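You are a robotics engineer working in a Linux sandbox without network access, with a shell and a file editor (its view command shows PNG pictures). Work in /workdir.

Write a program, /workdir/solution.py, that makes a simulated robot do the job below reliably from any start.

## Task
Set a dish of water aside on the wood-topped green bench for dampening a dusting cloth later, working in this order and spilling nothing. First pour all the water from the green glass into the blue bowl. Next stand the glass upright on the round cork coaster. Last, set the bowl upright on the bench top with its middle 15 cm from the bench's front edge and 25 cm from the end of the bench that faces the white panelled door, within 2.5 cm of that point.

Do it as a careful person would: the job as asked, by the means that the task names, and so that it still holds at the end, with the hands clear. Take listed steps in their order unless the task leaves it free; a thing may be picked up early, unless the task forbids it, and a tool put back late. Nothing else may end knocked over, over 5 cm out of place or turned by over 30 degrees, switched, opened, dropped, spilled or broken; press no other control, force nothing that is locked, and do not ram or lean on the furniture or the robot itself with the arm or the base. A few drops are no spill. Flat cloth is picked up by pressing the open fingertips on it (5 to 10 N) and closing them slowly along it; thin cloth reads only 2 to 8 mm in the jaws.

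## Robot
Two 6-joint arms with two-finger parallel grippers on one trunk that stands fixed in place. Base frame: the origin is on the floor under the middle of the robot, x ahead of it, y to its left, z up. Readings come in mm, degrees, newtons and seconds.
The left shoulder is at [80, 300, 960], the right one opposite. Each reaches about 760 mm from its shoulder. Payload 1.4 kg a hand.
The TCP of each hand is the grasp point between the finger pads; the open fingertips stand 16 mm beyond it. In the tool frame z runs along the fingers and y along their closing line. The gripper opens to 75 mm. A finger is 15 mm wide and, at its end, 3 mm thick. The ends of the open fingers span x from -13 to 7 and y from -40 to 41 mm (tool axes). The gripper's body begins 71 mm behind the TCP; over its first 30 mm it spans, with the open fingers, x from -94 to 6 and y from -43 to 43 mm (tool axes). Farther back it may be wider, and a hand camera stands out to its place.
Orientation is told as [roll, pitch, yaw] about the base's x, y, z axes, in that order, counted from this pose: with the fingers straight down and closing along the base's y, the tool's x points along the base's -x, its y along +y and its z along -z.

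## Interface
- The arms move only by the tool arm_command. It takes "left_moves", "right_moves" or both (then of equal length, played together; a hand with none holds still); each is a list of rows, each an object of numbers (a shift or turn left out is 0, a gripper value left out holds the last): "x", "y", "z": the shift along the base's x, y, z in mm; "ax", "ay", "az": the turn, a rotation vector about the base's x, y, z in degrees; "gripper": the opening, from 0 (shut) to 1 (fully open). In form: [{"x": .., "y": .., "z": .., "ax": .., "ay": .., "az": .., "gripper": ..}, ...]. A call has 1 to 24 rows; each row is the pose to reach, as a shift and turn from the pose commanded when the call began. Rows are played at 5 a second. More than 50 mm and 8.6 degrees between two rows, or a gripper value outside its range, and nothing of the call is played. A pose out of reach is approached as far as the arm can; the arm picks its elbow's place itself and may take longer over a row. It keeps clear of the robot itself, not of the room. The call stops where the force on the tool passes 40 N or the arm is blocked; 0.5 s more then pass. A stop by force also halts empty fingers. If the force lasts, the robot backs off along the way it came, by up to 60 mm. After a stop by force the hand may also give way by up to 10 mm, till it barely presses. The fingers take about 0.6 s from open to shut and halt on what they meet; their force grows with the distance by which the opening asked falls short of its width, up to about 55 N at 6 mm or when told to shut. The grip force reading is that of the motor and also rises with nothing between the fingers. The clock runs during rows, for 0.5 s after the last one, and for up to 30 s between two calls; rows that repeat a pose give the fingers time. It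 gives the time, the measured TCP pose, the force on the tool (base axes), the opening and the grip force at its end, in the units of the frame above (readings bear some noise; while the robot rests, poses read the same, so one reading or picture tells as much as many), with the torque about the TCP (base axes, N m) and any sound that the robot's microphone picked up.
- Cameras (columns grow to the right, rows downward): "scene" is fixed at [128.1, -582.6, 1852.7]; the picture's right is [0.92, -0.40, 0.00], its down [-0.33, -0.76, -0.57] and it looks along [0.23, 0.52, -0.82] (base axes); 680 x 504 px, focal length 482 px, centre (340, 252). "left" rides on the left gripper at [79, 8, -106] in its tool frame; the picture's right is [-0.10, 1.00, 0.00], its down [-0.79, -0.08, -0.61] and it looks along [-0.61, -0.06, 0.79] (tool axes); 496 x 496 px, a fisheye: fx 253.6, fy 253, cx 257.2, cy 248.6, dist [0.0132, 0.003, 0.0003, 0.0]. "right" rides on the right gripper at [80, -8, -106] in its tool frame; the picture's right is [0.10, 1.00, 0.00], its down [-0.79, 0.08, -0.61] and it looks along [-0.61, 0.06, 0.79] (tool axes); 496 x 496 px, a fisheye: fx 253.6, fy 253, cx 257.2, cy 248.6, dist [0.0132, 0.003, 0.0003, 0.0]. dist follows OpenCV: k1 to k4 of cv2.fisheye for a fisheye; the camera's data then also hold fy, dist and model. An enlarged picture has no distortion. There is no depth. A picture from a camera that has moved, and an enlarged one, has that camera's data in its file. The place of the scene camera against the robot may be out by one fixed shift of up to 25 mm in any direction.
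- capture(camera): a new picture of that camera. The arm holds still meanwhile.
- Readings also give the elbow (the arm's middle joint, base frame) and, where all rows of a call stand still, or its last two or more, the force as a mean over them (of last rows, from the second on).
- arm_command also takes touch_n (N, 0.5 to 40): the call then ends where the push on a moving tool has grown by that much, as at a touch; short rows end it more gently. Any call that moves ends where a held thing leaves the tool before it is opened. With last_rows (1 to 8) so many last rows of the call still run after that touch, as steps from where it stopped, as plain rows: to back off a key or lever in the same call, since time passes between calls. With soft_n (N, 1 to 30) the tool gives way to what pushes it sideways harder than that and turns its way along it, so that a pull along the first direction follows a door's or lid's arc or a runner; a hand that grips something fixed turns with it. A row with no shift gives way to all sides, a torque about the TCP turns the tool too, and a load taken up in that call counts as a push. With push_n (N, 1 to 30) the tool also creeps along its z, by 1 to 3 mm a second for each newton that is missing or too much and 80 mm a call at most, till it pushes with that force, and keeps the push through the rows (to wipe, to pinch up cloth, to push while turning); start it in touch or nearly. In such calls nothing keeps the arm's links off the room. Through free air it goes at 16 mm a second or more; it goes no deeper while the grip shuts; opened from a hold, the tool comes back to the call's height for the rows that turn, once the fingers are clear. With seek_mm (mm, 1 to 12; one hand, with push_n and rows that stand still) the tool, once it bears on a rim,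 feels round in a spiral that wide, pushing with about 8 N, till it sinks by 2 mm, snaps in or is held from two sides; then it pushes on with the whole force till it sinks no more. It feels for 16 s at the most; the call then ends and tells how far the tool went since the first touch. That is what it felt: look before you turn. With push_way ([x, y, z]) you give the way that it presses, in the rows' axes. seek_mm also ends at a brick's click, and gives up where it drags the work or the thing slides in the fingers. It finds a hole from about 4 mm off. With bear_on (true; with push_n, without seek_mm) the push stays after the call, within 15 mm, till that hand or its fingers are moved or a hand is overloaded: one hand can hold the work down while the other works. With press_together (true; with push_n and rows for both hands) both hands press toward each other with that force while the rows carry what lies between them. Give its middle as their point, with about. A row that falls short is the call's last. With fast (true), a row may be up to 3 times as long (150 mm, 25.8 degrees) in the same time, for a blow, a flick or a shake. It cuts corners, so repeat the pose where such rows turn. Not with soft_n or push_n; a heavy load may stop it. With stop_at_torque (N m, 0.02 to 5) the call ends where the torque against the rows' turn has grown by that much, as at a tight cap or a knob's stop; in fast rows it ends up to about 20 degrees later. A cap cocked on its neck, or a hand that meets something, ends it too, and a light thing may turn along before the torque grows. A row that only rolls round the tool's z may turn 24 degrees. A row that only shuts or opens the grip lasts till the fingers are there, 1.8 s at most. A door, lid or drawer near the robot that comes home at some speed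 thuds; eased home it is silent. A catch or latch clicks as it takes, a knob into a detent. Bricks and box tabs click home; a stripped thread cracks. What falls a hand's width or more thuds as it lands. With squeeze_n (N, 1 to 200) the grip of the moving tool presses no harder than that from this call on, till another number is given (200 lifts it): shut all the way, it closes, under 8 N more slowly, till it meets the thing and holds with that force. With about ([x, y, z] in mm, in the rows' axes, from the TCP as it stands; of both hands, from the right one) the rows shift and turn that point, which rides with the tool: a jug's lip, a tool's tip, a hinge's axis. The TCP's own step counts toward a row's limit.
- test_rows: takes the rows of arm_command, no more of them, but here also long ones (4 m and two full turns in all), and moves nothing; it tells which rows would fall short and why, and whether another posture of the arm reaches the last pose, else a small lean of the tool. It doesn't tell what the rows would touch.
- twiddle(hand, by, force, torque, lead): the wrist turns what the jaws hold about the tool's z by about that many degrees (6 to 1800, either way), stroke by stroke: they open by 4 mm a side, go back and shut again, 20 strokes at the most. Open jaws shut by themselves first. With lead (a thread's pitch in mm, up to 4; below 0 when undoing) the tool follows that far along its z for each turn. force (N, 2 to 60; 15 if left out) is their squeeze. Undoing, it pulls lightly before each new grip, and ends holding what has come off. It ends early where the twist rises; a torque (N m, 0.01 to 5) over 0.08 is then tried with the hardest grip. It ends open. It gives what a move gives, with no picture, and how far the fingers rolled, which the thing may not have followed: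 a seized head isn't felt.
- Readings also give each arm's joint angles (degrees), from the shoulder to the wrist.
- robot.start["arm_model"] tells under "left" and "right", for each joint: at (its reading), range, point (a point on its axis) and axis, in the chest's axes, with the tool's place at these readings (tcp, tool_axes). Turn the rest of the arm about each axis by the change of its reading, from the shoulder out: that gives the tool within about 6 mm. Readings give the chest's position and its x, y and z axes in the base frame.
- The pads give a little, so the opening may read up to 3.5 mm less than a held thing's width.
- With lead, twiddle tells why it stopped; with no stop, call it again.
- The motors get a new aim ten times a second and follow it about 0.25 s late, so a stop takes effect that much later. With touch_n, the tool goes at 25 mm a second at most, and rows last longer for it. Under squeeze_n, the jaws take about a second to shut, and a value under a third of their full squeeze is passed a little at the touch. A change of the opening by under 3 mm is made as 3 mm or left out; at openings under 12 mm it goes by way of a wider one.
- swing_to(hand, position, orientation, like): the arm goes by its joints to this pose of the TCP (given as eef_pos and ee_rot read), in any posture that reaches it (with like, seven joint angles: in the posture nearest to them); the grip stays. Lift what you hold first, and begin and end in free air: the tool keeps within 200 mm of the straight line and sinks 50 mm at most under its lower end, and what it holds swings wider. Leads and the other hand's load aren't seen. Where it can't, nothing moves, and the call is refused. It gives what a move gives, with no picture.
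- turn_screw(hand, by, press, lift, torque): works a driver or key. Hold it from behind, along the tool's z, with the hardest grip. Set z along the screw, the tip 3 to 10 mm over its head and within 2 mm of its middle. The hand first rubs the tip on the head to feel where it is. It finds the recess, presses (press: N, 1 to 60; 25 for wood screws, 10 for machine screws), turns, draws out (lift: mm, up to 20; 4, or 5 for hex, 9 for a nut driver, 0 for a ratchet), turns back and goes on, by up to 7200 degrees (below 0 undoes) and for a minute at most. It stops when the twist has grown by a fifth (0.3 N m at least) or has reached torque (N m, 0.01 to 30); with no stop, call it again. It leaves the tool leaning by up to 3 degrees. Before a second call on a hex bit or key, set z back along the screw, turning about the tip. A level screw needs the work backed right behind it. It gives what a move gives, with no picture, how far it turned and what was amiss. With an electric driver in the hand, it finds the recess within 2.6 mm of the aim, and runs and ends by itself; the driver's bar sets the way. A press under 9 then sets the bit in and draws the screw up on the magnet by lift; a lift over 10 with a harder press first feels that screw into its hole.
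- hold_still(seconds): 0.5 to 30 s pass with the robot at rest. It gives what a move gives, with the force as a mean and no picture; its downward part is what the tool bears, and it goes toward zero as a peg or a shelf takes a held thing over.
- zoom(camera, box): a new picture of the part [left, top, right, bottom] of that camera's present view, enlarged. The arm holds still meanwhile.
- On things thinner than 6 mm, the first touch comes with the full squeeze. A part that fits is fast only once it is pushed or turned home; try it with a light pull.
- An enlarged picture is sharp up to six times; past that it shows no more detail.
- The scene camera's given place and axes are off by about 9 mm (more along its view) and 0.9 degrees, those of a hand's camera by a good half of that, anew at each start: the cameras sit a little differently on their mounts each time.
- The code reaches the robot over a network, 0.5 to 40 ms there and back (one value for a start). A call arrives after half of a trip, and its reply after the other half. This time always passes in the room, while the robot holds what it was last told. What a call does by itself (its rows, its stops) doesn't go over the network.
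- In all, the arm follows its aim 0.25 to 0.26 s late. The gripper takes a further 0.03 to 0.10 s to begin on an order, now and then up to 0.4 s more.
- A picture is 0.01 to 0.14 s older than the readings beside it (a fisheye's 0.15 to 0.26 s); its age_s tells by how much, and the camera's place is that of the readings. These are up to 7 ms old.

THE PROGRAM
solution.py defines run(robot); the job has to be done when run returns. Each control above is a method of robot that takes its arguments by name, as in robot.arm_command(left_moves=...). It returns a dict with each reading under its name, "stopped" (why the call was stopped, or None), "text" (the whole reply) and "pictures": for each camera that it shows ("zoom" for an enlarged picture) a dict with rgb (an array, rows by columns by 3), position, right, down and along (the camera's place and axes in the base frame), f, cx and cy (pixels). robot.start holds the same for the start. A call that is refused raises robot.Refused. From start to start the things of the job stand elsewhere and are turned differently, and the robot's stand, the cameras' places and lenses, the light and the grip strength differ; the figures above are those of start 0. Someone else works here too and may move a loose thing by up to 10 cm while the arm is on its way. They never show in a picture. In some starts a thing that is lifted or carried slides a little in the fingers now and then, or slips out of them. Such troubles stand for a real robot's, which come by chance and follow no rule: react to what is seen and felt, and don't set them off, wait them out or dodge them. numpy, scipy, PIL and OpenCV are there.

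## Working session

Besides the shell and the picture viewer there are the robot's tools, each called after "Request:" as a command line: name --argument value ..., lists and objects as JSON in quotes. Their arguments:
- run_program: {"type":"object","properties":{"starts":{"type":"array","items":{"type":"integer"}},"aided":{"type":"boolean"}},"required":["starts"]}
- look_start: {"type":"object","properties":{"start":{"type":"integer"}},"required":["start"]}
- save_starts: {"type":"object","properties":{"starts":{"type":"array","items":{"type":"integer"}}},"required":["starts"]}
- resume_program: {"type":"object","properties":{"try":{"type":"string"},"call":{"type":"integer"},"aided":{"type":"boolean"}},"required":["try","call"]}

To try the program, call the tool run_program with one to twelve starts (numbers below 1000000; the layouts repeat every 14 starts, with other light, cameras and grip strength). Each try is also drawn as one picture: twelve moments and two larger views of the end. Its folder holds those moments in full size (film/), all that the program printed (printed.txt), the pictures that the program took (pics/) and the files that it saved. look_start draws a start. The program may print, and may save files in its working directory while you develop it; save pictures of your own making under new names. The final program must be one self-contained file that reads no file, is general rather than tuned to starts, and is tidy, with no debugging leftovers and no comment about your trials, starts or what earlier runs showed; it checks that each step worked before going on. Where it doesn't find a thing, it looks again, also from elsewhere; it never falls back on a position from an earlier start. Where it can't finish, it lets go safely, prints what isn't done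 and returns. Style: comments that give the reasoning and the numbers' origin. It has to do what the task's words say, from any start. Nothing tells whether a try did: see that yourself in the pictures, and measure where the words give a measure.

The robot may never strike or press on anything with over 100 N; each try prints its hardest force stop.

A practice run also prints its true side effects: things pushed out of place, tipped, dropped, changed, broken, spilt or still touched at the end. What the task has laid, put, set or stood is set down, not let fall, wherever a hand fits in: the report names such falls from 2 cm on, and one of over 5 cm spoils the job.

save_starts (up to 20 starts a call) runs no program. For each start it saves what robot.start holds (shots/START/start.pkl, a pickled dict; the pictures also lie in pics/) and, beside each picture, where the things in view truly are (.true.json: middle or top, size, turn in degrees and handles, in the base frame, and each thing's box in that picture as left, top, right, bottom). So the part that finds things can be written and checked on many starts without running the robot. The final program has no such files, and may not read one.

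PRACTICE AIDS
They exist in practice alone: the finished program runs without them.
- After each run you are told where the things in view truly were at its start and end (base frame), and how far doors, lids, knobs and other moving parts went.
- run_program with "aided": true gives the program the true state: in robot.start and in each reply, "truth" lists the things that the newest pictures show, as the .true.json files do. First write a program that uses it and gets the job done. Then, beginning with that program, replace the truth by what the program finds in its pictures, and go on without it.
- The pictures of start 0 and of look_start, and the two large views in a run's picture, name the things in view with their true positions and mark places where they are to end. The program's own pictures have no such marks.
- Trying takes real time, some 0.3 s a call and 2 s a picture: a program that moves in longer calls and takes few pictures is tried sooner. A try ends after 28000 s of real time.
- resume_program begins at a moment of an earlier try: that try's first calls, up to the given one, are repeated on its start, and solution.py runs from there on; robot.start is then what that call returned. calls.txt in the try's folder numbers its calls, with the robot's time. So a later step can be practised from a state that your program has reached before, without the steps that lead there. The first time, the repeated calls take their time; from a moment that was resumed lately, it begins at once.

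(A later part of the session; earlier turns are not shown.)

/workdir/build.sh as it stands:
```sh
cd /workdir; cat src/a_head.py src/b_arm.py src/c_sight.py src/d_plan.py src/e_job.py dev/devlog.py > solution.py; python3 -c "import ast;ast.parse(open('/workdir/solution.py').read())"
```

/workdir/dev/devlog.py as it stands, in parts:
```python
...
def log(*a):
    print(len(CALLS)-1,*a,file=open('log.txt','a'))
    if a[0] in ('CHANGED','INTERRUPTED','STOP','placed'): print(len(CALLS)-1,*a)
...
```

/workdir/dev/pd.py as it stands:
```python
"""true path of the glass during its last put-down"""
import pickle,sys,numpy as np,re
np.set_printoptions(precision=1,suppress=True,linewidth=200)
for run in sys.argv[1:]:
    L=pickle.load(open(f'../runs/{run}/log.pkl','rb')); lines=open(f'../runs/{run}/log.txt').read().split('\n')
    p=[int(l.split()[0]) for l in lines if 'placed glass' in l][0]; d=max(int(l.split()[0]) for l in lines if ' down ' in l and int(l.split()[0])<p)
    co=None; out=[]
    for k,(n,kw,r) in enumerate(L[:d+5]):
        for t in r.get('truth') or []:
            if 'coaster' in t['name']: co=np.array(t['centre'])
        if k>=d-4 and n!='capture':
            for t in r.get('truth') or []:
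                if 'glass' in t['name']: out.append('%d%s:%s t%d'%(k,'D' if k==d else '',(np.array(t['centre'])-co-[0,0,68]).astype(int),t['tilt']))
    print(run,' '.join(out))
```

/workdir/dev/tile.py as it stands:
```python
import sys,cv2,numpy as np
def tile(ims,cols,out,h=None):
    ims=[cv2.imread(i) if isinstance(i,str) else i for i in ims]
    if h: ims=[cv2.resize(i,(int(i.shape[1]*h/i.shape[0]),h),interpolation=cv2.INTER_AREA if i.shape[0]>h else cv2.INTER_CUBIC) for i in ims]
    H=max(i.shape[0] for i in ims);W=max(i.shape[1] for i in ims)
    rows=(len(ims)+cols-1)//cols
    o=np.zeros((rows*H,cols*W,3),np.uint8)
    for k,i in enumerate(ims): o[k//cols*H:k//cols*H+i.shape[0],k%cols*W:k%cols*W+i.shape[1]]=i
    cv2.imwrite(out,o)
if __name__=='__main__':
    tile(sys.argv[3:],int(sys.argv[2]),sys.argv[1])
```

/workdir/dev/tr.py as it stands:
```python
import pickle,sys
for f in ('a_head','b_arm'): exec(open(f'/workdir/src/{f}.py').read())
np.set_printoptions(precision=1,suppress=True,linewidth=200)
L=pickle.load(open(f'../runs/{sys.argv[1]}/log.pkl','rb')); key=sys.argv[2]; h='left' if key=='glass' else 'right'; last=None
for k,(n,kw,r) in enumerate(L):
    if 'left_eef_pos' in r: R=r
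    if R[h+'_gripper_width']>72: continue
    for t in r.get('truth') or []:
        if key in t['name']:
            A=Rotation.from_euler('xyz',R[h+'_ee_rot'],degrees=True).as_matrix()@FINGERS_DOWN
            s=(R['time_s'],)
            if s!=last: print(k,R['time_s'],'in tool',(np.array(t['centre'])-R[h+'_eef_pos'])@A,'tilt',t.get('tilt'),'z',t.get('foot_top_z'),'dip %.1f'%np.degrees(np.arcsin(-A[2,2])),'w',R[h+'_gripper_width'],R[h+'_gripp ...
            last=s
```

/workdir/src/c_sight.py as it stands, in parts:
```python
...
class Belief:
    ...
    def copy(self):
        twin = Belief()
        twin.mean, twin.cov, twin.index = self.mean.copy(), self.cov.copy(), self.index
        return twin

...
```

Request:
run_program --starts '[252,253,254,255,256,257,258,259,260,261,262,265]' --aided true

```text
start 252: the program ran to its end; ended at 238 s after 132 calls; force stops 0; side effects: none; picture: runs/028_start252/film.png
truly, at the start (base frame, mm): water glass middle [541.0, 76.0, 965.0], turned -130.0 degrees; stoneware bowl middle [403.0, -113.0, 931.0], turned -110.0 degrees; cork coaster middle [613.0, 265.0, 903.0], turned 46.0 degrees; utility bench top top [617.0, 380.0, 900.0], turned -90.0 degrees; empty can middle [450.0, 311.0, 961.0], turned -110.0 degrees
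truly, at the end (base frame, mm): water glass middle [620.0, 266.0, 971.0], turned -89.0 degrees; stoneware bowl middle [477.0, -226.0, 931.0], turned -132.0 degrees; cork coaster middle [613.0, 265.0, 903.0], turned 46.0 degrees; utility bench top top [617.0, 380.0, 900.0], turned -90.0 degrees; empty can middle [450.0, 311.0, 961.0], turned -110.0 degrees
truly, parts that move: can press ram slides from -1 (shut) to 107 (open) mm: -0 at the start, -0 to -0 on the way, -0 at the end; can press lever turns from 0 (shut) to 80 (open) degrees: -0 at the start, -0 to -0 on the way, -0 at the end
15 CHANGED (glass believed off by [70.9 14.4] till 177)
22 CHANGED (unfrozen glass)
24 CHANGED the glass has moved
56 CHANGED (coaster believed off by [ 80.8 -55.3] till 188)
63 CHANGED (unfrozen coaster)
65 CHANGED the coaster has moved
83 placed glass [ 7.1 -0.6  0. ]
83 CHANGED (bowl believed off by [44.7 46.8] till 172)
90 CHANGED (unfrozen bowl)
92 CHANGED the bowl has moved
132 placed bowl [0.1 1.5 0. ]
Done: the water is in the bowl, the glass on the coaster and the bowl at its place.
cpu 83 pictures 69

start 253: the program ran to its end; ended at 315 s after 179 calls; force stops 0; side effects: none; picture: runs/028_start253/film.png
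truly, at the start (base frame, mm): water glass middle [691.0, 61.0, 965.0], turned -132.0 degrees; stoneware bowl middle [543.0, -2.0, 931.0], turned 98.0 degrees; cork coaster middle [559.0, 257.0, 903.0], turned -109.0 degrees; empty can middle [542.0, 390.0, 961.0], turned -110.0 degrees; utility bench nut cupboard door middle [489.0, 379.0, 475.0], turned to 0.0 degrees (shut 0.0, open 100.0); utility bench cleaning cupboard door middle [489.0, -180.0, 475.0], turned to 0.0 degrees (shut 0.0, open 100.0)
truly, at the end (base frame, mm): water glass middle [559.0, 258.0, 971.0], turned -148.0 degrees; stoneware bowl middle [631.0, -229.0, 931.0], turned 54.0 degrees; cork coaster middle [559.0, 257.0, 903.0], turned -109.0 degrees; utility bench top top [767.0, 380.0, 900.0], turned -90.0 degrees; empty can middle [542.0, 390.0, 961.0], turned -110.0 degrees
truly, parts that move: utility bench nut cupboard door turns from 0 (shut) to 100 (open) degrees: 0 at the start, 0 to 0 on the way, 0 at the end; utility bench cleaning cupboard door turns from 0 (shut) to 100 (open) degrees: 0 at the start, 0 to 0 on the way, 0 at the end; can press ram slides from -1 (shut) to 107 (open) mm: -0 at the start, -0 to -0 on the way, -0 at the end
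22 CHANGED (bowl believed off by [ 61.3 -13.5] till 225)
29 CHANGED (unfrozen bowl)
31 CHANGED the bowl has moved
62 STOP stopped in row 15 (left hand): the held thing left the tool; the commanded pose is now the measured one
62 INTERRUPTED stopped in row 15 (left hand): the held thing left the tool; the commanded pose is now the measured one
104 CHANGED (coaster believed off by [ 79.2 -49.6] till 240)
105 CHANGED (unfrozen coaster)
107 CHANGED the coaster has moved
124 placed glass [0.2 0.7 0. ]
124 CHANGED (bowl believed off by [72.7 66.1] till 165)
128 CHANGED (unfrozen bowl)
130 CHANGED the bowl has moved
179 placed bowl [3.3 0.2 0. ]
Done: the water is in the bowl, the glass on the coaster and the bowl at its place.
cpu 101 pictures 88

start 254: the program ran to its end; ended at 235 s after 132 calls; force stops 0; side effects: none; picture: runs/028_start254/film.png
truly, at the start (base frame, mm): water glass middle [377.0, 123.0, 965.0], turned -107.0 degrees; stoneware bowl middle [445.0, -15.0, 931.0], turned 158.0 degrees; cork coaster middle [614.0, 307.0, 903.0], turned 180.0 degrees; utility bench top top [617.0, 430.0, 900.0], turned -90.0 degrees; empty can middle [450.0, 330.0, 961.0], turned -110.0 degrees
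truly, at the end (base frame, mm): water glass middle [615.0, 307.0, 971.0], turned -47.0 degrees; stoneware bowl middle [479.0, -178.0, 931.0], turned 138.0 degrees; cork coaster middle [614.0, 307.0, 903.0], turned 180.0 degrees; utility bench top top [617.0, 430.0, 900.0], turned -90.0 degrees; empty can middle [450.0, 330.0, 961.0], turned -110.0 degrees; can press ram middle [724.0, 600.0, 957.0], slid to -0.0 (shut -1.0, open 107.0)
truly, parts that move: can press ram slides from -1 (shut) to 107 (open) mm: -0 at the start, -0 to -0 on the way, -0 at the end; can press lever turns from 0 (shut) to 80 (open) degrees: -0 at the start, -0 to -0 on the way, -0 at the end
15 CHANGED (glass believed off by [32.8 92. ] till 224)
16 CHANGED (unfrozen glass)
18 CHANGED the glass has moved
56 CHANGED (coaster believed off by [23.  49.8] till 258)
63 CHANGED (unfrozen coaster)
65 CHANGED the coaster has moved
86 placed glass [ 1.4 -0.9  0. ]
86 CHANGED (bowl believed off by [40.1 -8.8] till 241)
90 CHANGED (unfrozen bowl)
92 CHANGED the bowl has moved
132 placed bowl [0.6 0.9 0. ]
Done: the water is in the bowl, the glass on the coaster and the bowl at its place.
cpu 87 pictures 69

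start 255: the program ran to its end; ended at 285 s after 174 calls; force stops 0; side effects: none; picture: runs/028_start255/film.png
truly, at the start (base frame, mm): water glass middle [466.0, 451.0, 965.0], turned -56.0 degrees; stoneware bowl middle [499.0, 61.0, 931.0], turned 59.0 degrees; cork coaster middle [749.0, 375.0, 903.0], turned 114.0 degrees; utility bench top top [667.0, 430.0, 900.0], turned -90.0 degrees; empty can middle [500.0, 575.0, 961.0], turned -110.0 degrees; pecan middle [481.0, 815.0, 913.0], turned -99.0 degrees; pecan middle [518.0, 811.0, 913.0], turned -90.0 degrees; pecan middle [481.0, 872.0, 913.0], turned -92.0 degrees; pecan middle [556.0, 813.0, 913.0], turned -95.0 degrees; pecan middle [523.0, 871.0, 913.0], turned -82.0 degrees; pecan middle [585.0, 815.0, 913.0], turned -94.0 degrees; pecan tray middle [540.0, 870.0, 909.0], turned -90.0 degrees; pecan middle [487.0, 924.0, 913.0], turned -90.0 degrees; pecan middle [556.0, 872.0, 913.0], turned -99.0 degrees; pecan middle [520.0, 922.0, 913.0], turned -95.0 degrees; pecan middle [583.0, 868.0, 913.0], turned -90.0 degrees
truly, at the end (base frame, mm): water glass middle [757.0, 374.0, 971.0], turned -77.0 degrees; stoneware bowl middle [528.0, -178.0, 931.0], turned 38.0 degrees; cork coaster middle [749.0, 375.0, 903.0], turned 114.0 degrees; utility bench top top [667.0, 430.0, 900.0], turned -90.0 degrees; empty can middle [500.0, 575.0, 961.0], turned -110.0 degrees
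truly, parts that move: can press ram slides from -1 (shut) to 107 (open) mm: -0 at the start, -0 to -0 on the way, -0 at the end; can press lever turns from 0 (shut) to 80 (open) degrees: -0 at the start, -0 to -0 on the way, -0 at the end
15 CHANGED (bowl believed off by [-31.3 -85.1] till 243)
55 CHANGED (unfrozen bowl)
57 CHANGED the bowl has moved
76 CHANGED (coaster believed off by [21.5 66.4] till 195)
83 CHANGED (unfrozen coaster)
85 CHANGED the coaster has moved
104 placed glass [ 9.4 -1.5  0. ]
104 CHANGED (bowl believed off by [86.  15.8] till 159)
120 CHANGED (unfrozen bowl)
122 CHANGED the bowl has moved
174 placed bowl [-0.4  1.5  0. ]
Done: the water is in the bowl, the glass on the coaster and the bowl at its place.
cpu 98 pictures 91

start 256: the program ran to its end; ended at 287 s after 163 calls; force stops 0; side effects: none; picture: runs/028_start256/film.png
truly, at the start (base frame, mm): water glass middle [678.0, 111.0, 965.0], turned 96.0 degrees; stoneware bowl middle [576.0, -154.0, 931.0], turned -163.0 degrees; cork coaster middle [814.0, 300.0, 903.0], turned 35.0 degrees; utility bench top top [767.0, 280.0, 900.0], turned -90.0 degrees; empty can middle [600.0, 340.0, 961.0], turned -110.0 degrees; pecan middle [581.0, 665.0, 913.0], turned -99.0 degrees; utility bench cleaning cupboard door middle [489.0, -280.0, 475.0], turned to 0.0 degrees (shut 0.0, open 100.0); pecan middle [618.0, 661.0, 913.0], turned -90.0 degrees; utility bench nut cupboard door middle [489.0, 279.0, 475.0], turned to 0.0 degrees (shut 0.0, open 100.0); pecan middle [656.0, 663.0, 913.0], turned -95.0 degrees
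truly, at the end (base frame, mm): water glass middle [825.0, 301.0, 971.0], turned 136.0 degrees; stoneware bowl middle [630.0, -329.0, 931.0], turned 177.0 degrees; cork coaster middle [814.0, 300.0, 903.0], turned 35.0 degrees; utility bench top top [767.0, 280.0, 900.0], turned -90.0 degrees; empty can middle [600.0, 340.0, 961.0], turned -110.0 degrees; can press ram middle [874.0, 450.0, 957.0], slid to -0.0 (shut -1.0, open 107.0); can press lever middle [970.0, 450.0, 1246.0], turned to -0.0 degrees (shut 0.0, open 80.0)
truly, parts that move: utility bench cleaning cupboard door turns from 0 (shut) to 100 (open) degrees: 0 at the start, 0 to 0 on the way, 0 at the end; utility bench nut cupboard door turns from 0 (shut) to 100 (open) degrees: 0 at the start, 0 to 0 on the way, 0 at the end; can press ram slides from -1 (shut) to 107 (open) mm: -0 at the start, -0 to -0 on the way, -0 at the end; can press lever turns from 0 (shut) to 80 (open) degrees: -0 at the start, -0 to -0 on the way, -0 at the end
15 CHANGED (bowl believed off by [ -5.  -49.4] till 217)
49 CHANGED (unfrozen bowl)
61 CHANGED the bowl has moved
81 CHANGED (coaster believed off by [-36.9 -43.4] till 178)
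89 CHANGED (unfrozen coaster)
91 CHANGED the coaster has moved
114 placed glass [11.1  0.6  0. ]
114 CHANGED (bowl believed off by [ 46.8 -23.8] till 252)
115 CHANGED (unfrozen bowl)
117 CHANGED the bowl has moved
163 placed bowl [ 2.1 -0.6  0. ]
Done: the water is in the bowl, the glass on the coaster and the bowl at its place.
cpu 92 pictures 77

start 257: the program ran to its end; ended at 232 s after 132 calls; force stops 0; side effects: none; picture: runs/028_start257/film.png
truly, at the start (base frame, mm): water glass middle [441.0, 124.0, 965.0], turned 122.0 degrees; stoneware bowl middle [448.0, -25.0, 931.0], turned -8.0 degrees; cork coaster middle [596.0, 338.0, 903.0], turned 148.0 degrees; utility bench top top [617.0, 380.0, 900.0], turned -90.0 degrees; empty can middle [377.0, 390.0, 961.0], turned -110.0 degrees
truly, at the end (base frame, mm): water glass middle [598.0, 337.0, 971.0], turned 152.0 degrees; stoneware bowl middle [478.0, -229.0, 931.0], turned -28.0 degrees; cork coaster middle [596.0, 338.0, 903.0], turned 148.0 degrees; utility bench top top [617.0, 380.0, 900.0], turned -90.0 degrees; empty can middle [377.0, 390.0, 961.0], turned -110.0 degrees; can press ram middle [724.0, 550.0, 957.0], slid to -0.0 (shut -1.0, open 107.0); can press lever middle [820.0, 550.0, 1246.0], turned to -0.0 degrees (shut 0.0, open 80.0)
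truly, parts that move: can press ram slides from -1 (shut) to 107 (open) mm: -0 at the start, -0 to -0 on the way, -0 at the end; can press lever turns from 0 (shut) to 80 (open) degrees: -0 at the start, -0 to -0 on the way, -0 at the end
14 CHANGED (glass believed off by [23.9 38.9] till 175)
21 CHANGED (unfrozen glass)
23 CHANGED the glass has moved
55 CHANGED (coaster believed off by [ 40.  -57.1] till 239)
56 CHANGED (unfrozen coaster)
58 CHANGED the coaster has moved
81 placed glass [ 2.4 -1.5  0. ]
81 CHANGED (bowl believed off by [ 12.8 -47. ] till 217)
88 CHANGED (unfrozen bowl)
90 CHANGED the bowl has moved
132 placed bowl [ 0.2 -0.   0. ]
Done: the water is in the bowl, the glass on the coaster and the bowl at its place.
cpu 77 pictures 69

start 258: the program ran to its end; ended at 328 s after 199 calls; force stops 0; side effects: none; picture: runs/028_start258/film.png
truly, at the start (base frame, mm): water glass middle [443.0, 70.0, 965.0], turned 89.0 degrees; stoneware bowl middle [474.0, -108.0, 931.0], turned -42.0 degrees; cork coaster middle [579.0, 219.0, 903.0], turned 41.0 degrees; utility bench top top [617.0, 380.0, 900.0], turned -90.0 degrees; empty can middle [388.0, 390.0, 961.0], turned -110.0 degrees
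truly, at the end (base frame, mm): water glass middle [578.0, 220.0, 971.0], turned 98.0 degrees; stoneware bowl middle [481.0, -228.0, 931.0], turned -58.0 degrees; cork coaster middle [579.0, 219.0, 903.0], turned 41.0 degrees; utility bench top top [617.0, 380.0, 900.0], turned -90.0 degrees; empty can middle [388.0, 390.0, 961.0], turned -110.0 degrees; can press ram middle [724.0, 550.0, 957.0], slid to -0.0 (shut -1.0, open 107.0)
truly, parts that move: can press ram slides from -1 (shut) to 107 (open) mm: -0 at the start, -0 to -0 on the way, -0 at the end; can press lever turns from 0 (shut) to 80 (open) degrees: -0 at the start, -0 to -0 on the way, -0 at the end
14 CHANGED (glass believed off by [82.6 56.2] till 177)
18 CHANGED (unfrozen glass)
20 CHANGED the glass has moved
60 CHANGED (coaster believed off by [-85.6 -45.7] till 155)
61 CHANGED (unfrozen coaster)
81 placed glass [-86.1 -43.8  -5.5]
116 placed glass [-0.3  0.2  0. ]
116 CHANGED (bowl believed off by [  2.9 -70.4] till 184)
123 CHANGED (unfrozen bowl)
125 CHANGED the bowl has moved
152 STOP stopped in row 8 (right hand): the held thing left the tool; the commanded pose is now the measured one
152 INTERRUPTED stopped in row 8 (right hand): the held thing left the tool; the commanded pose is now the measured one
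199 placed bowl [3.  0.9 0. ]
Done: the water is in the bowl, the glass on the coaster and the bowl at its place.
cpu 100 pictures 99

start 259: the program ran to its end; ended at 243 s after 137 calls; force stops 0; side effects: none; picture: runs/028_start259/film.png
truly, at the start (base frame, mm): water glass middle [439.0, 242.0, 965.0], turned 105.0 degrees; stoneware bowl middle [446.0, -119.0, 931.0], turned 142.0 degrees; cork coaster middle [611.0, 170.0, 903.0], turned 161.0 degrees; utility bench top top [617.0, 380.0, 900.0], turned -90.0 degrees; empty can middle [450.0, 444.0, 961.0], turned -110.0 degrees
truly, at the end (base frame, mm): water glass middle [616.0, 167.0, 971.0], turned 96.0 degrees; stoneware bowl middle [478.0, -226.0, 931.0], turned 124.0 degrees; cork coaster middle [611.0, 170.0, 903.0], turned 160.0 degrees; utility bench top top [617.0, 380.0, 900.0], turned -90.0 degrees; empty can middle [450.0, 444.0, 961.0], turned -110.0 degrees; can press ram middle [724.0, 550.0, 957.0], slid to -0.0 (shut -1.0, open 107.0)
truly, parts that move: can press ram slides from -1 (shut) to 107 (open) mm: -0 at the start, -0 to -0 on the way, -0 at the end
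15 CHANGED (bowl believed off by [96.1 23.7] till 259)
41 CHANGED (unfrozen bowl)
43 CHANGED the bowl has moved
62 CHANGED (coaster believed off by [-47.3  60. ] till 256)
63 CHANGED (unfrozen coaster)
65 CHANGED the coaster has moved
85 placed glass [ 4.7 -4.1  0. ]
85 CHANGED (bowl believed off by [-33.3  64.5] till 162)
95 CHANGED (unfrozen bowl)
97 CHANGED the bowl has moved
137 placed bowl [0.9 2.4 0. ]
Done: the water is in the bowl, the glass on the coaster and the bowl at its place.
cpu 88 pictures 73

start 260: the program ran to its end; ended at 382 s after 235 calls; force stops 0; side effects: none; picture: runs/028_start260/film.png
truly, at the start (base frame, mm): water glass middle [501.0, 396.0, 965.0], turned -165.0 degrees; stoneware bowl middle [480.0, 46.0, 931.0], turned 12.0 degrees; cork coaster middle [626.0, 533.0, 903.0], turned -54.0 degrees; utility bench top top [617.0, 480.0, 900.0], turned -90.0 degrees; empty can middle [450.0, 560.0, 961.0], turned -110.0 degrees; pecan middle [431.0, 865.0, 913.0], turned -99.0 degrees; closet door middle [349.0, -884.0, 999.0], turned to 0.0 degrees (shut 0.0, open 100.0); pecan middle [468.0, 861.0, 913.0], turned -90.0 degrees
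truly, at the end (base frame, mm): water glass middle [631.0, 532.0, 971.0], turned -144.0 degrees; stoneware bowl middle [475.0, -127.0, 931.0], turned -8.0 degrees; cork coaster middle [626.0, 533.0, 903.0], turned -54.0 degrees; utility bench top top [617.0, 480.0, 900.0], turned -90.0 degrees; empty can middle [450.0, 560.0, 961.0], turned -110.0 degrees; can press ram middle [724.0, 650.0, 957.0], slid to -0.0 (shut -1.0, open 107.0); can press lever middle [820.0, 650.0, 1246.0], turned to -0.0 degrees (shut 0.0, open 80.0); pecan middle [506.0, 863.0, 913.0], turned -95.0 degrees; pecan middle [468.0, 861.0, 913.0], turned -90.0 degrees; pecan middle [535.0, 865.0, 913.0], turned -94.0 degrees; pecan middle [431.0, 865.0, 913.0], turned -99.0 degrees
truly, parts that move: closet door turns from 0 (shut) to 100 (open) degrees: 0 at the start, 0 to 0 on the way, 0 at the end; can press ram slides from -1 (shut) to 107 (open) mm: -0 at the start, -0 to -0 on the way, -0 at the end; can press lever turns from 0 (shut) to 80 (open) degrees: -0 at the start, -0 to -0 on the way, -0 at the end
15 CHANGED (glass believed off by [39.8 12.1] till 178)
22 CHANGED (unfrozen glass)
24 CHANGED the glass has moved
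60 CHANGED (coaster believed off by [-68.5 -67. ] till 208)
64 CHANGED (unfrozen coaster)
66 CHANGED the coaster has moved
89 placed glass [ 5.5 -2.8  0. ]
89 CHANGED (bowl believed off by [-11.1  55.7] till 187)
99 CHANGED (unfrozen bowl)
101 CHANGED the bowl has moved
130 CHANGED the bowl has slid in the fingers
134 STOP stopped in row 6 (right hand): the held thing left the tool; the commanded pose is now the measured one
134 INTERRUPTED stopped in row 6 (right hand): the held thing left the tool; the commanded pose is now the measured one
155 INTERRUPTED the bowl has slid too far in the fingers
180 INTERRUPTED the bowl has slid too far in the fingers
235 placed bowl [-0.8  1.6  0. ]
Done: the water is in the bowl, the glass on the coaster and the bowl at its place.
cpu 125 pictures 114

start 261: the program ran to its end; ended at 244 s after 138 calls; force stops 0; side effects: none; picture: runs/028_start261/film.png
truly, at the start (base frame, mm): water glass middle [510.0, 307.0, 965.0], turned -42.0 degrees; stoneware bowl middle [454.0, 151.0, 931.0], turned 165.0 degrees; cork coaster middle [698.0, 429.0, 903.0], turned 149.0 degrees; utility bench top top [667.0, 480.0, 900.0], turned -90.0 degrees; empty can middle [500.0, 568.0, 961.0], turned -110.0 degrees
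truly, at the end (base frame, mm): water glass middle [705.0, 430.0, 971.0], turned -22.0 degrees; stoneware bowl middle [527.0, -127.0, 931.0], turned 124.0 degrees; cork coaster middle [698.0, 429.0, 903.0], turned 149.0 degrees; utility bench top top [667.0, 480.0, 900.0], turned -90.0 degrees; empty can middle [500.0, 568.0, 961.0], turned -110.0 degrees
truly, parts that move: can press ram slides from -1 (shut) to 107 (open) mm: -0 at the start, -0 to -0 on the way, -0 at the end; can press lever turns from 0 (shut) to 80 (open) degrees: -0 at the start, -0 to -0 on the way, -0 at the end
15 CHANGED (glass believed off by [33.4 48. ] till 159)
22 CHANGED (unfrozen glass)
24 CHANGED the glass has moved
52 CHANGED (coaster believed off by [  5.6 -40.1] till 210)
53 CHANGED (unfrozen coaster)
55 CHANGED the coaster has moved
76 placed glass [7.6 0.6 0. ]
76 CHANGED (bowl believed off by [ 26.8 -36. ] till 251)
83 CHANGED (unfrozen bowl)
85 CHANGED the bowl has moved
138 placed bowl [-1.   2.2  0. ]
Done: the water is in the bowl, the glass on the coaster and the bowl at its place.
cpu 84 pictures 69

start 262: the program ran to its end; ended at 260 s after 150 calls; force stops 0; side effects: none; picture: runs/028_start262/film.png
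truly, at the start (base frame, mm): water glass middle [430.0, 264.0, 965.0], turned 75.0 degrees; stoneware bowl middle [496.0, 111.0, 931.0], turned -127.0 degrees; cork coaster middle [726.0, 269.0, 903.0], turned -142.0 degrees; empty can middle [500.0, 493.0, 961.0], turned -110.0 degrees; utility bench nut cupboard door middle [389.0, 429.0, 475.0], turned to 0.0 degrees (shut 0.0, open 100.0)
truly, at the end (base frame, mm): water glass middle [731.0, 267.0, 971.0], turned 84.0 degrees; stoneware bowl middle [527.0, -177.0, 931.0], turned -158.0 degrees; cork coaster middle [726.0, 269.0, 903.0], turned -142.0 degrees; utility bench top top [667.0, 430.0, 900.0], turned -90.0 degrees; empty can middle [500.0, 493.0, 961.0], turned -110.0 degrees
truly, parts that move: utility bench nut cupboard door turns from 0 (shut) to 100 (open) degrees: 0 at the start, 0 to 0 on the way, 0 at the end; can press ram slides from -1 (shut) to 107 (open) mm: -0 at the start, -0 to -0 on the way, -0 at the end; can press lever turns from 0 (shut) to 80 (open) degrees: -0 at the start, -0 to -0 on the way, -0 at the end
15 CHANGED (glass believed off by [19.5 51.3] till 194)
22 CHANGED (unfrozen glass)
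24 CHANGED the glass has moved
57 CHANGED (coaster believed off by [36.5 32. ] till 171)
64 CHANGED (unfrozen coaster)
66 CHANGED the coaster has moved
84 placed glass [ 5.  -2.4  0. ]
84 CHANGED (bowl believed off by [31.6 41.5] till 193)
97 CHANGED (unfrozen bowl)
99 CHANGED the bowl has moved
150 placed bowl [-0.2  1.5  0. ]
Done: the water is in the bowl, the glass on the coaster and the bowl at its place.
cpu 85 pictures 77

start 265: the program ran to its end; ended at 243 s after 144 calls; force stops 0; side effects: none; picture: runs/028_start265/film.png
truly, at the start (base frame, mm): water glass middle [388.0, 299.0, 965.0], turned 165.0 degrees; stoneware bowl middle [483.0, 55.0, 931.0], turned 102.0 degrees; cork coaster middle [630.0, 332.0, 903.0], turned 109.0 degrees; utility bench top top [617.0, 380.0, 900.0], turned -90.0 degrees; empty can middle [450.0, 530.0, 961.0], turned -110.0 degrees; pecan middle [431.0, 765.0, 913.0], turned -99.0 degrees; pecan middle [468.0, 761.0, 913.0], turned -90.0 degrees; pecan middle [506.0, 763.0, 913.0], turned -95.0 degrees; pecan middle [431.0, 822.0, 913.0], turned -92.0 degrees; pecan middle [535.0, 765.0, 913.0], turned -94.0 degrees; pecan middle [473.0, 821.0, 913.0], turned -82.0 degrees
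truly, at the end (base frame, mm): water glass middle [643.0, 329.0, 971.0], turned 155.0 degrees; stoneware bowl middle [479.0, -229.0, 931.0], turned 70.0 degrees; cork coaster middle [630.0, 332.0, 903.0], turned 109.0 degrees; utility bench top top [617.0, 380.0, 900.0], turned -90.0 degrees; empty can middle [450.0, 530.0, 961.0], turned -110.0 degrees; can press ram middle [724.0, 550.0, 957.0], slid to -0.0 (shut -1.0, open 107.0); pecan middle [468.0, 761.0, 913.0], turned -90.0 degrees; pecan middle [431.0, 765.0, 913.0], turned -99.0 degrees; pecan middle [506.0, 763.0, 913.0], turned -95.0 degrees; can press lever middle [820.0, 550.0, 1246.0], turned to -0.0 degrees (shut 0.0, open 80.0)
truly, parts that move: can press ram slides from -1 (shut) to 107 (open) mm: -0 at the start, -0 to -0 on the way, -0 at the end; can press lever turns from 0 (shut) to 80 (open) degrees: -0 at the start, -0 to -0 on the way, -0 at the end
14 CHANGED (can believed off by [-2.7 80.9] till 182)
59 CHANGED (coaster believed off by [ 57.7 -61.2] till 212)
60 CHANGED (unfrozen coaster)
62 CHANGED the coaster has moved
80 placed glass [13.6 -2.7  0. ]
80 CHANGED (bowl believed off by [39.4 44.4] till 167)
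96 CHANGED (unfrozen bowl)
98 CHANGED the bowl has moved
144 placed bowl [1.8 0.3 0. ]
Done: the water is in the bowl, the glass on the coaster and the bowl at its place.
cpu 80 pictures 76
```

```bash
cd /workdir && sh build.sh && cd dev && awk '$1>=40 && $1<=68' ../runs/028_start256/log.txt | cut -c1-190; echo; awk '$1>=60 && $1<=83' ../runs/028_start258/log.txt | cut -c1-190; echo; awk '$1>=116 && $1<=185' ../runs/028_start260/log.txt | grep -v " go " | cut -c1-190; python3 tr.py 028_start260 bowl | cut -c1-120; python3 pd.py 028_start265 028_start256 028_start255
```

```text
40 shut 66.3
42 lift miss 4.8 -> 0.8 w 3.17 66.3
44 look ('left', 'scene')  gla+[-5.5 2.9 4.4] H(h 102.5 dip 1.7 z 24.5 tilt 3.1) bow+[-10. -44.8  0. ] can+[-5.8 1.6 -0. ] coa+[-5.4 2.3 -0.2]
44 pour -125.0 -50.0 20.0 1
45 go left miss 7.1 -> 7.1 w 3.17 width 66.3
47 look ('scene', 'left')  gla+[-6.2 2.7 1.2] H(h 102.5 dip 2.3 z 28.2 tilt 0.7) bow+[-10.2 -44.7  0. ] can+[-6.  1.6 -0. ] coa+[-5.6 2.3 -0.2]
49 go left miss 8.7 -> 5.2 w 3.18 width 66.3
49 CHANGED (unfrozen bowl)
51 look ('scene', 'left')  gla+[-5.5 3.5 1.7] H(h 102.3 dip 1.4 z 24.7 tilt 0.5) bow-[-10.3 -44.8  0. ] can+[-6.  1.6 -0. ] coa+[-5.7 2.2 -0.2]
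53 go left miss 10.0 -> 6.3 w 2.49 width 66.3
55 look ('scene', 'left')  gla+[-7.3 1.9 2.6] H(h 102.3 dip 1.1 z 22.6 tilt 1.2) bow-[-8.3 -42.8 -0. ] can+[-6.  1.6 0. ] coa+[-5.6 2.2 -0.2]
59 look ('scene', 'left')  gla+[-6.6 4.  2.2] H(h 102.4 dip 1.1 z 46.2 tilt 30.5) bow+[-4.8 3.7 -0. ] can+[-5.9 1.6 -0. ] coa+[-5.5 2.3 -0.2]
61 CHANGED the bowl has moved
61 pour -130.0 -70.0 20.0 1
62 go left miss 7.3 -> 7.3 w 2.27 width 66.3
64 look ('scene', 'left')  gla+[-2.4 6.5 2. ] H(h 102.2 dip 0.6 z 24.0 tilt 1.0) bow+[-1.9 4.7 -0. ] can+[-5.9 1.7 0. ] coa+[-5.4 2.3 -0.2]

60 look ('scene', 'left')  gla+[-9.5 -1.6 1.5] H(h 77.3 dip 23.0 z 18.5 tilt 1.3) bow+[-8.5 -0.6 -0. ] can+[-8.7 -3.8 0. ] coa-[-10.2 -1.3 -0. ]
60 CHANGED (coaster believed off by [-85.6 -45.7] till 155)
60 stand glass spin -20.0 [-0. -0. -1.] [ 0. -0.  0.] 1
61 go left miss 3.3 -> 3.3 w 2.47 width 63.3
61 CHANGED (unfrozen coaster)
63 look ('scene', 'left')  gla+[-9.4 -1.2 1. ] H(h 77.5 dip 23.4 z 19.0 tilt 0.4) bow+[-8.5 -0.6 -0. ] can+[-8.7 -3.8 -0. ] coa-[-95.7 -47.  -0. ]
64 go left miss 1.8 -> 1.8 w 2.47 width 63.3
66 look ('scene', 'left')  gla+[-9.5 -2.6 1.3] H(h 77.2 dip 23.4 z 24.3 tilt 0.3) bow+[-8.5 -0.6 -0. ] can+[-8.7 -3.8 0. ] coa-[-95.6 -47.  -0. ]
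67 go left miss 1.3 -> 1.3 w 2.47 width 63.3
69 look ('scene', 'left')  gla+[-9.7 -3.2 2. ] H(h 77.2 dip 23.2 z 30.0 tilt 0.7) bow+[-8.4 -0.6 -0. ] can+[-8.6 -3.7 0. ] coa-[-95.6 -47.  -0. ]
70 go left miss 0.7 -> 0.7 w 2.47 width 63.3
71 go left miss 2.9 -> 2.9 w 2.47 width 63.3
72 down [-1.8  0.3 -5.1] 63.3
75 go left miss 1.3 -> 1.3 w 0.00 width 75.0
77 go left miss 2.4 -> 2.4 w 0.00 width 75.0
79 go left miss 1.1 -> 1.1 w 0.00 width 75.0
81 look_at left  gla+[-10.9 -2.9 -0. ] bow+[-9.4 -0.9 -0. ] can+[-9.4 -3.9 0. ] coa+[-10.7 -3.1  0.2]
81 placed glass [-86.1 -43.8  -5.5]
81 take left glass dip 55 spin -20 [-0. -0. -1.] 1
82 go left miss 2.6 -> 2.6 w 0.00 width 75.0

120 look ('right',)  gla-[-11.8  1.8 -0.5] bow+[-13.3  3.6 -0. ] can-[-13.1  5.4 -0. ] coa-[-12.3  4.  -0.4]
125 look ('right',)  gla-[-11.8  1.8 -0.5] bow+[-13.3  3.5 -0. ] can-[-13.1  5.4 -0. ] coa-[-12.3  4.  -0.4]
126 shut 7.4
128 lift miss 4.5 -> 3.3 w 3.58 5.2
130 look ('right', 'scene')  gla+[-11.8  1.8 -0.5] bow+[-3.6 10. -2.2] H(h 53.7 dip 36.4 z 11.8 tilt 0.8) can+[-13.1  5.4 -0. ] coa+[-12.3  4.1 -0.4]
130 CHANGED the bowl has slid in the fingers
130 stand bowl spin 0.0 [-0. -0. -1.] [0. 0. 0.] 1
133 look ('scene', 'right')  gla+[-11.8  1.8 -0.5] bow+[-3.7 8. -2.7] H(h 53.8 dip 36.2 z 13.3 tilt 0.5) can+[-13.1  5.4  0. ] coa+[-12.3  4.1 -0.4]
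134 STOP stopped in row 6 (right hand): the held thing left the tool; the commanded pose is now the measured one
134 INTERRUPTED stopped in row 6 (right hand): the held thing left the tool; the commanded pose is now the measured one
141 recovered  gla+[-6.2 0.7 -0.5] bow+[-6.  0.8 -0. ] can+[-7.5 3.7 0. ] coa+[-6.7 2.8 -0.5]
141 take right bowl dip 36 spin 10 [-0. -0. -1.] 1
144 look ('scene', 'right')  gla+[-6.2 0.6 -0.5] bow+[-6.1 0.8 -0. ] can+[-7.5 3.6 0. ] coa+[-6.7 2.7 -0.5]
147 look ('right',)  gla-[-6.2 0.6 -0.5] bow+[-6.1 0.8 -0. ] can-[-7.5 3.6 0. ] coa-[-6.7 2.8 -0.5]
150 look ('right',)  gla-[-6.2 0.6 -0.5] bow+[-6.1 0.7 -0. ] can-[-7.5 3.6 0. ] coa-[-6.7 2.8 -0.5]
151 shut 4.1
153 lift miss 13.5 -> 2.7 w 2.56 3.0
155 look ('right', 'scene')  gla+[-6.2 0.5 -0.5] bow+[-5.7 2.2 1.7] H(h 67.4 dip 34.5 z 2.7 tilt 2.2) can+[-7.5 3.6 -0. ] coa+[-6.7 2.7 -0.5]
155 INTERRUPTED the bowl has slid too far in the fingers
158 down [3.8 0.8 0.2] 3.0
164 recovered  gla+[-6.1 0.4 -0.5] bow+[-5.4 2. -0. ] can+[-7.4 3.4 0. ] coa+[-6.6 2.6 -0.5]
164 take right bowl dip 36 spin 10 [-0. -0. -1.] 1
167 look ('scene', 'right')  gla+[-6.1 0.4 -0.5] bow+[-5.4 2. -0. ] can+[-7.4 3.4 -0. ] coa+[-6.6 2.5 -0.5]
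170 look ('right',)  gla-[-6.1 0.4 -0.5] bow+[-5.4 1.9 -0. ] can-[-7.4 3.4 0. ] coa-[-6.6 2.5 -0.5]
174 look ('right',)  gla-[-6.1 0.4 -0.5] bow+[-5.4 1.9 -0. ] can-[-7.4 3.4 0. ] coa-[-6.6 2.5 -0.5]
175 shut 4.4
178 lift miss 8.4 -> 1.8 w 3.24 3.3
180 look ('right', 'scene')  gla+[-6.  0.4 -0.5] bow+[2.  4.4 -1.2] H(h 63.2 dip 34.9 z 8.9 tilt 2.1) can+[-7.4 3.4 -0. ] coa+[-6.5 2.5 -0.5]
180 INTERRUPTED the bowl has slid too far in the fingers
185 down [ 0.2  0.6 -1.2] 3.3
126 221.3 in tool [35.2 36.8 27. ] tilt 2 z [899.0, 967.0] dip 31.3 w 7.4 49.8
127 223.9 in tool [39.6 35.1 32. ] tilt 4 z [909.0, 983.0] dip 31.3 w 5.2 50.1
128 225.0 in tool [39.  34.4 32.6] tilt 4 z [908.0, 981.0] dip 31.8 w 5.2 50.4
131 231.1 in tool [38.8 36.5 33.6] tilt 4 z [910.0, 985.0] dip 31.4 w 4.8 50.4
134 235.8 in tool [81.6 39.  54.9] tilt 0 z [900.0, 963.0] dip 26.7 w 0.0 36.1
135 236.6 in tool [80.5 38.1 54.8] tilt 0 z [900.0, 963.0] dip 26.8 w 0.0 36.6
136 237.7 in tool [80.6 38.6 54.9] tilt 0 z [900.0, 963.0] dip 26.8 w 0.0 36.3
151 255.2 in tool [35.6 39.5 28.7] tilt 4 z [896.0, 971.0] dip 31.3 w 4.1 49.9
152 257.8 in tool [55.3 36.9 40.8] tilt 3 z [912.0, 983.0] dip 29.1 w 3.0 50.1
153 258.9 in tool [55.1 36.5 40.7] tilt 1 z [899.0, 966.0] dip 31.6 w 3.0 49.7
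158 266.9 in tool [53.  36.7 39.1] tilt 2 z [898.0, 968.0] dip 28.8 w 3.0 49.8
159 268.0 in tool [53.9 36.7 39.2] tilt 2 z [898.0, 968.0] dip 28.7 w 3.0 50.4
175 286.0 in tool [34.9 39.  26.5] tilt 4 z [896.0, 972.0] dip 31.3 w 4.4 50.0
176 288.5 in tool [48.3 38.7 36.8] tilt 3 z [911.0, 985.0] dip 30.4 w 3.3 49.8
177 289.7 in tool [47.8 38.  37.3] tilt 2 z [901.0, 969.0] dip 31.7 w 3.3 50.2
178 290.8 in tool [47.6 37.2 36.9] tilt 2 z [906.0, 975.0] dip 31.3 w 3.3 49.9
183 298.7 in tool [49.2 36.8 37.8] tilt 3 z [898.0, 968.0] dip 29.8 w 3.3 49.6
184 299.9 in tool [48.9 36.6 37.6] tilt 3 z [900.0, 972.0] dip 29.2 w 3.3 49.8
185 302.4 in tool [46.4 37.1 36.6] tilt 4 z [896.0, 971.0] dip 28.4 w 3.3 49.8
186 303.6 in tool [47.  37.9 36.6] tilt 4 z [896.0, 971.0] dip 28.4 w 3.3 50.2
214 342.2 in tool [34.8 38.1 26.8] tilt 2 z [899.0, 966.0] dip 31.5 w 7.4 50.3
215 344.8 in tool [36.8 36.6 28. ] tilt 2 z [916.0, 984.0] dip 31.8 w 7.4 49.6
218 351.1 in tool [38.  40.7 29.6] tilt 1 z [918.0, 983.0] dip 31.4 w 7.4 49.8
221 357.8 in tool [37.2 42.  30.9] tilt 1 z [918.0, 983.0] dip 31.7 w 7.4 50.3
224 363.9 in tool [37.8 42.7 30.6] tilt 1 z [918.0, 983.0] dip 31.7 w 7.4 50.0
225 365.6 in tool [37.9 41.3 30.8] tilt 1 z [908.0, 975.0] dip 30.9 w 7.4 50.2
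226 366.8 in tool [37.8 42.8 30.8] tilt 1 z [906.0, 972.0] dip 31.1 w 7.4 49.8
227 369.3 in tool [35.6 41.8 30.3] tilt 2 z [898.0, 966.0] dip 30.9 w 7.4 50.0
228 370.5 in tool [36.1 41.7 30.8] tilt 2 z [899.0, 966.0] dip 30.9 w 7.4 50.5
028_start265 69:[ 0  0 25] t7 70:[ 3  0 24] t8 71:[ 2 -1 21] t7 72:[2 0 3] t7 73D:[ 3 -1  3] t8 74:[ 3 -1  3] t9 75:[13 -3  0] t0 76:[13 -3  0] t0
028_start256 103:[ 0 -1 14] t5 104:[ 2 -1 15] t6 105:[ 0 -1  9] t5 106:[ 2 -1  2] t5 107D:[ 3 -1  2] t6 108:[ 4 -1  2] t6 109:[11  1  0] t0 110:[11  1  0] t0
028_start255 92:[ 1  1 25] t4 93:[ 2  0 22] t3 94:[ 2 -1  2] t3 95D:[ 3 -1  2] t4 96:[ 3 -1  2] t4 97:[ 8 -1  0] t0 98:[ 8 -1  0] t0 99:[ 8 -1  0] t0
```

```bash
cd /workdir/dev && python3 - <<'E'
import pickle,cv2,numpy as np
from tile import tile
ims=[]
for run,ks in (('028_start256',(50,51,54,55,57,58)),('028_start258',(62,63,65,66,69,70))):
    L=pickle.load(open(f'../runs/{run}/log.pkl','rb'))
    caps=[k for k in range(ks[0]-1,ks[0]+14) if L[k][0]=='capture'][:6]
    for k in caps:
        p=list(L[k][2]['pictures'].values())[0]; im=p['rgb'][...,::-1].copy(); cv2.putText(im,f'{run[-3:]} {k}',(10,30),0,1,(0,255,255),2); ims.append(im)
tile(ims,4,'/workdir/tmp/a.png',h=400)
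E
```

```text
(no output)
```

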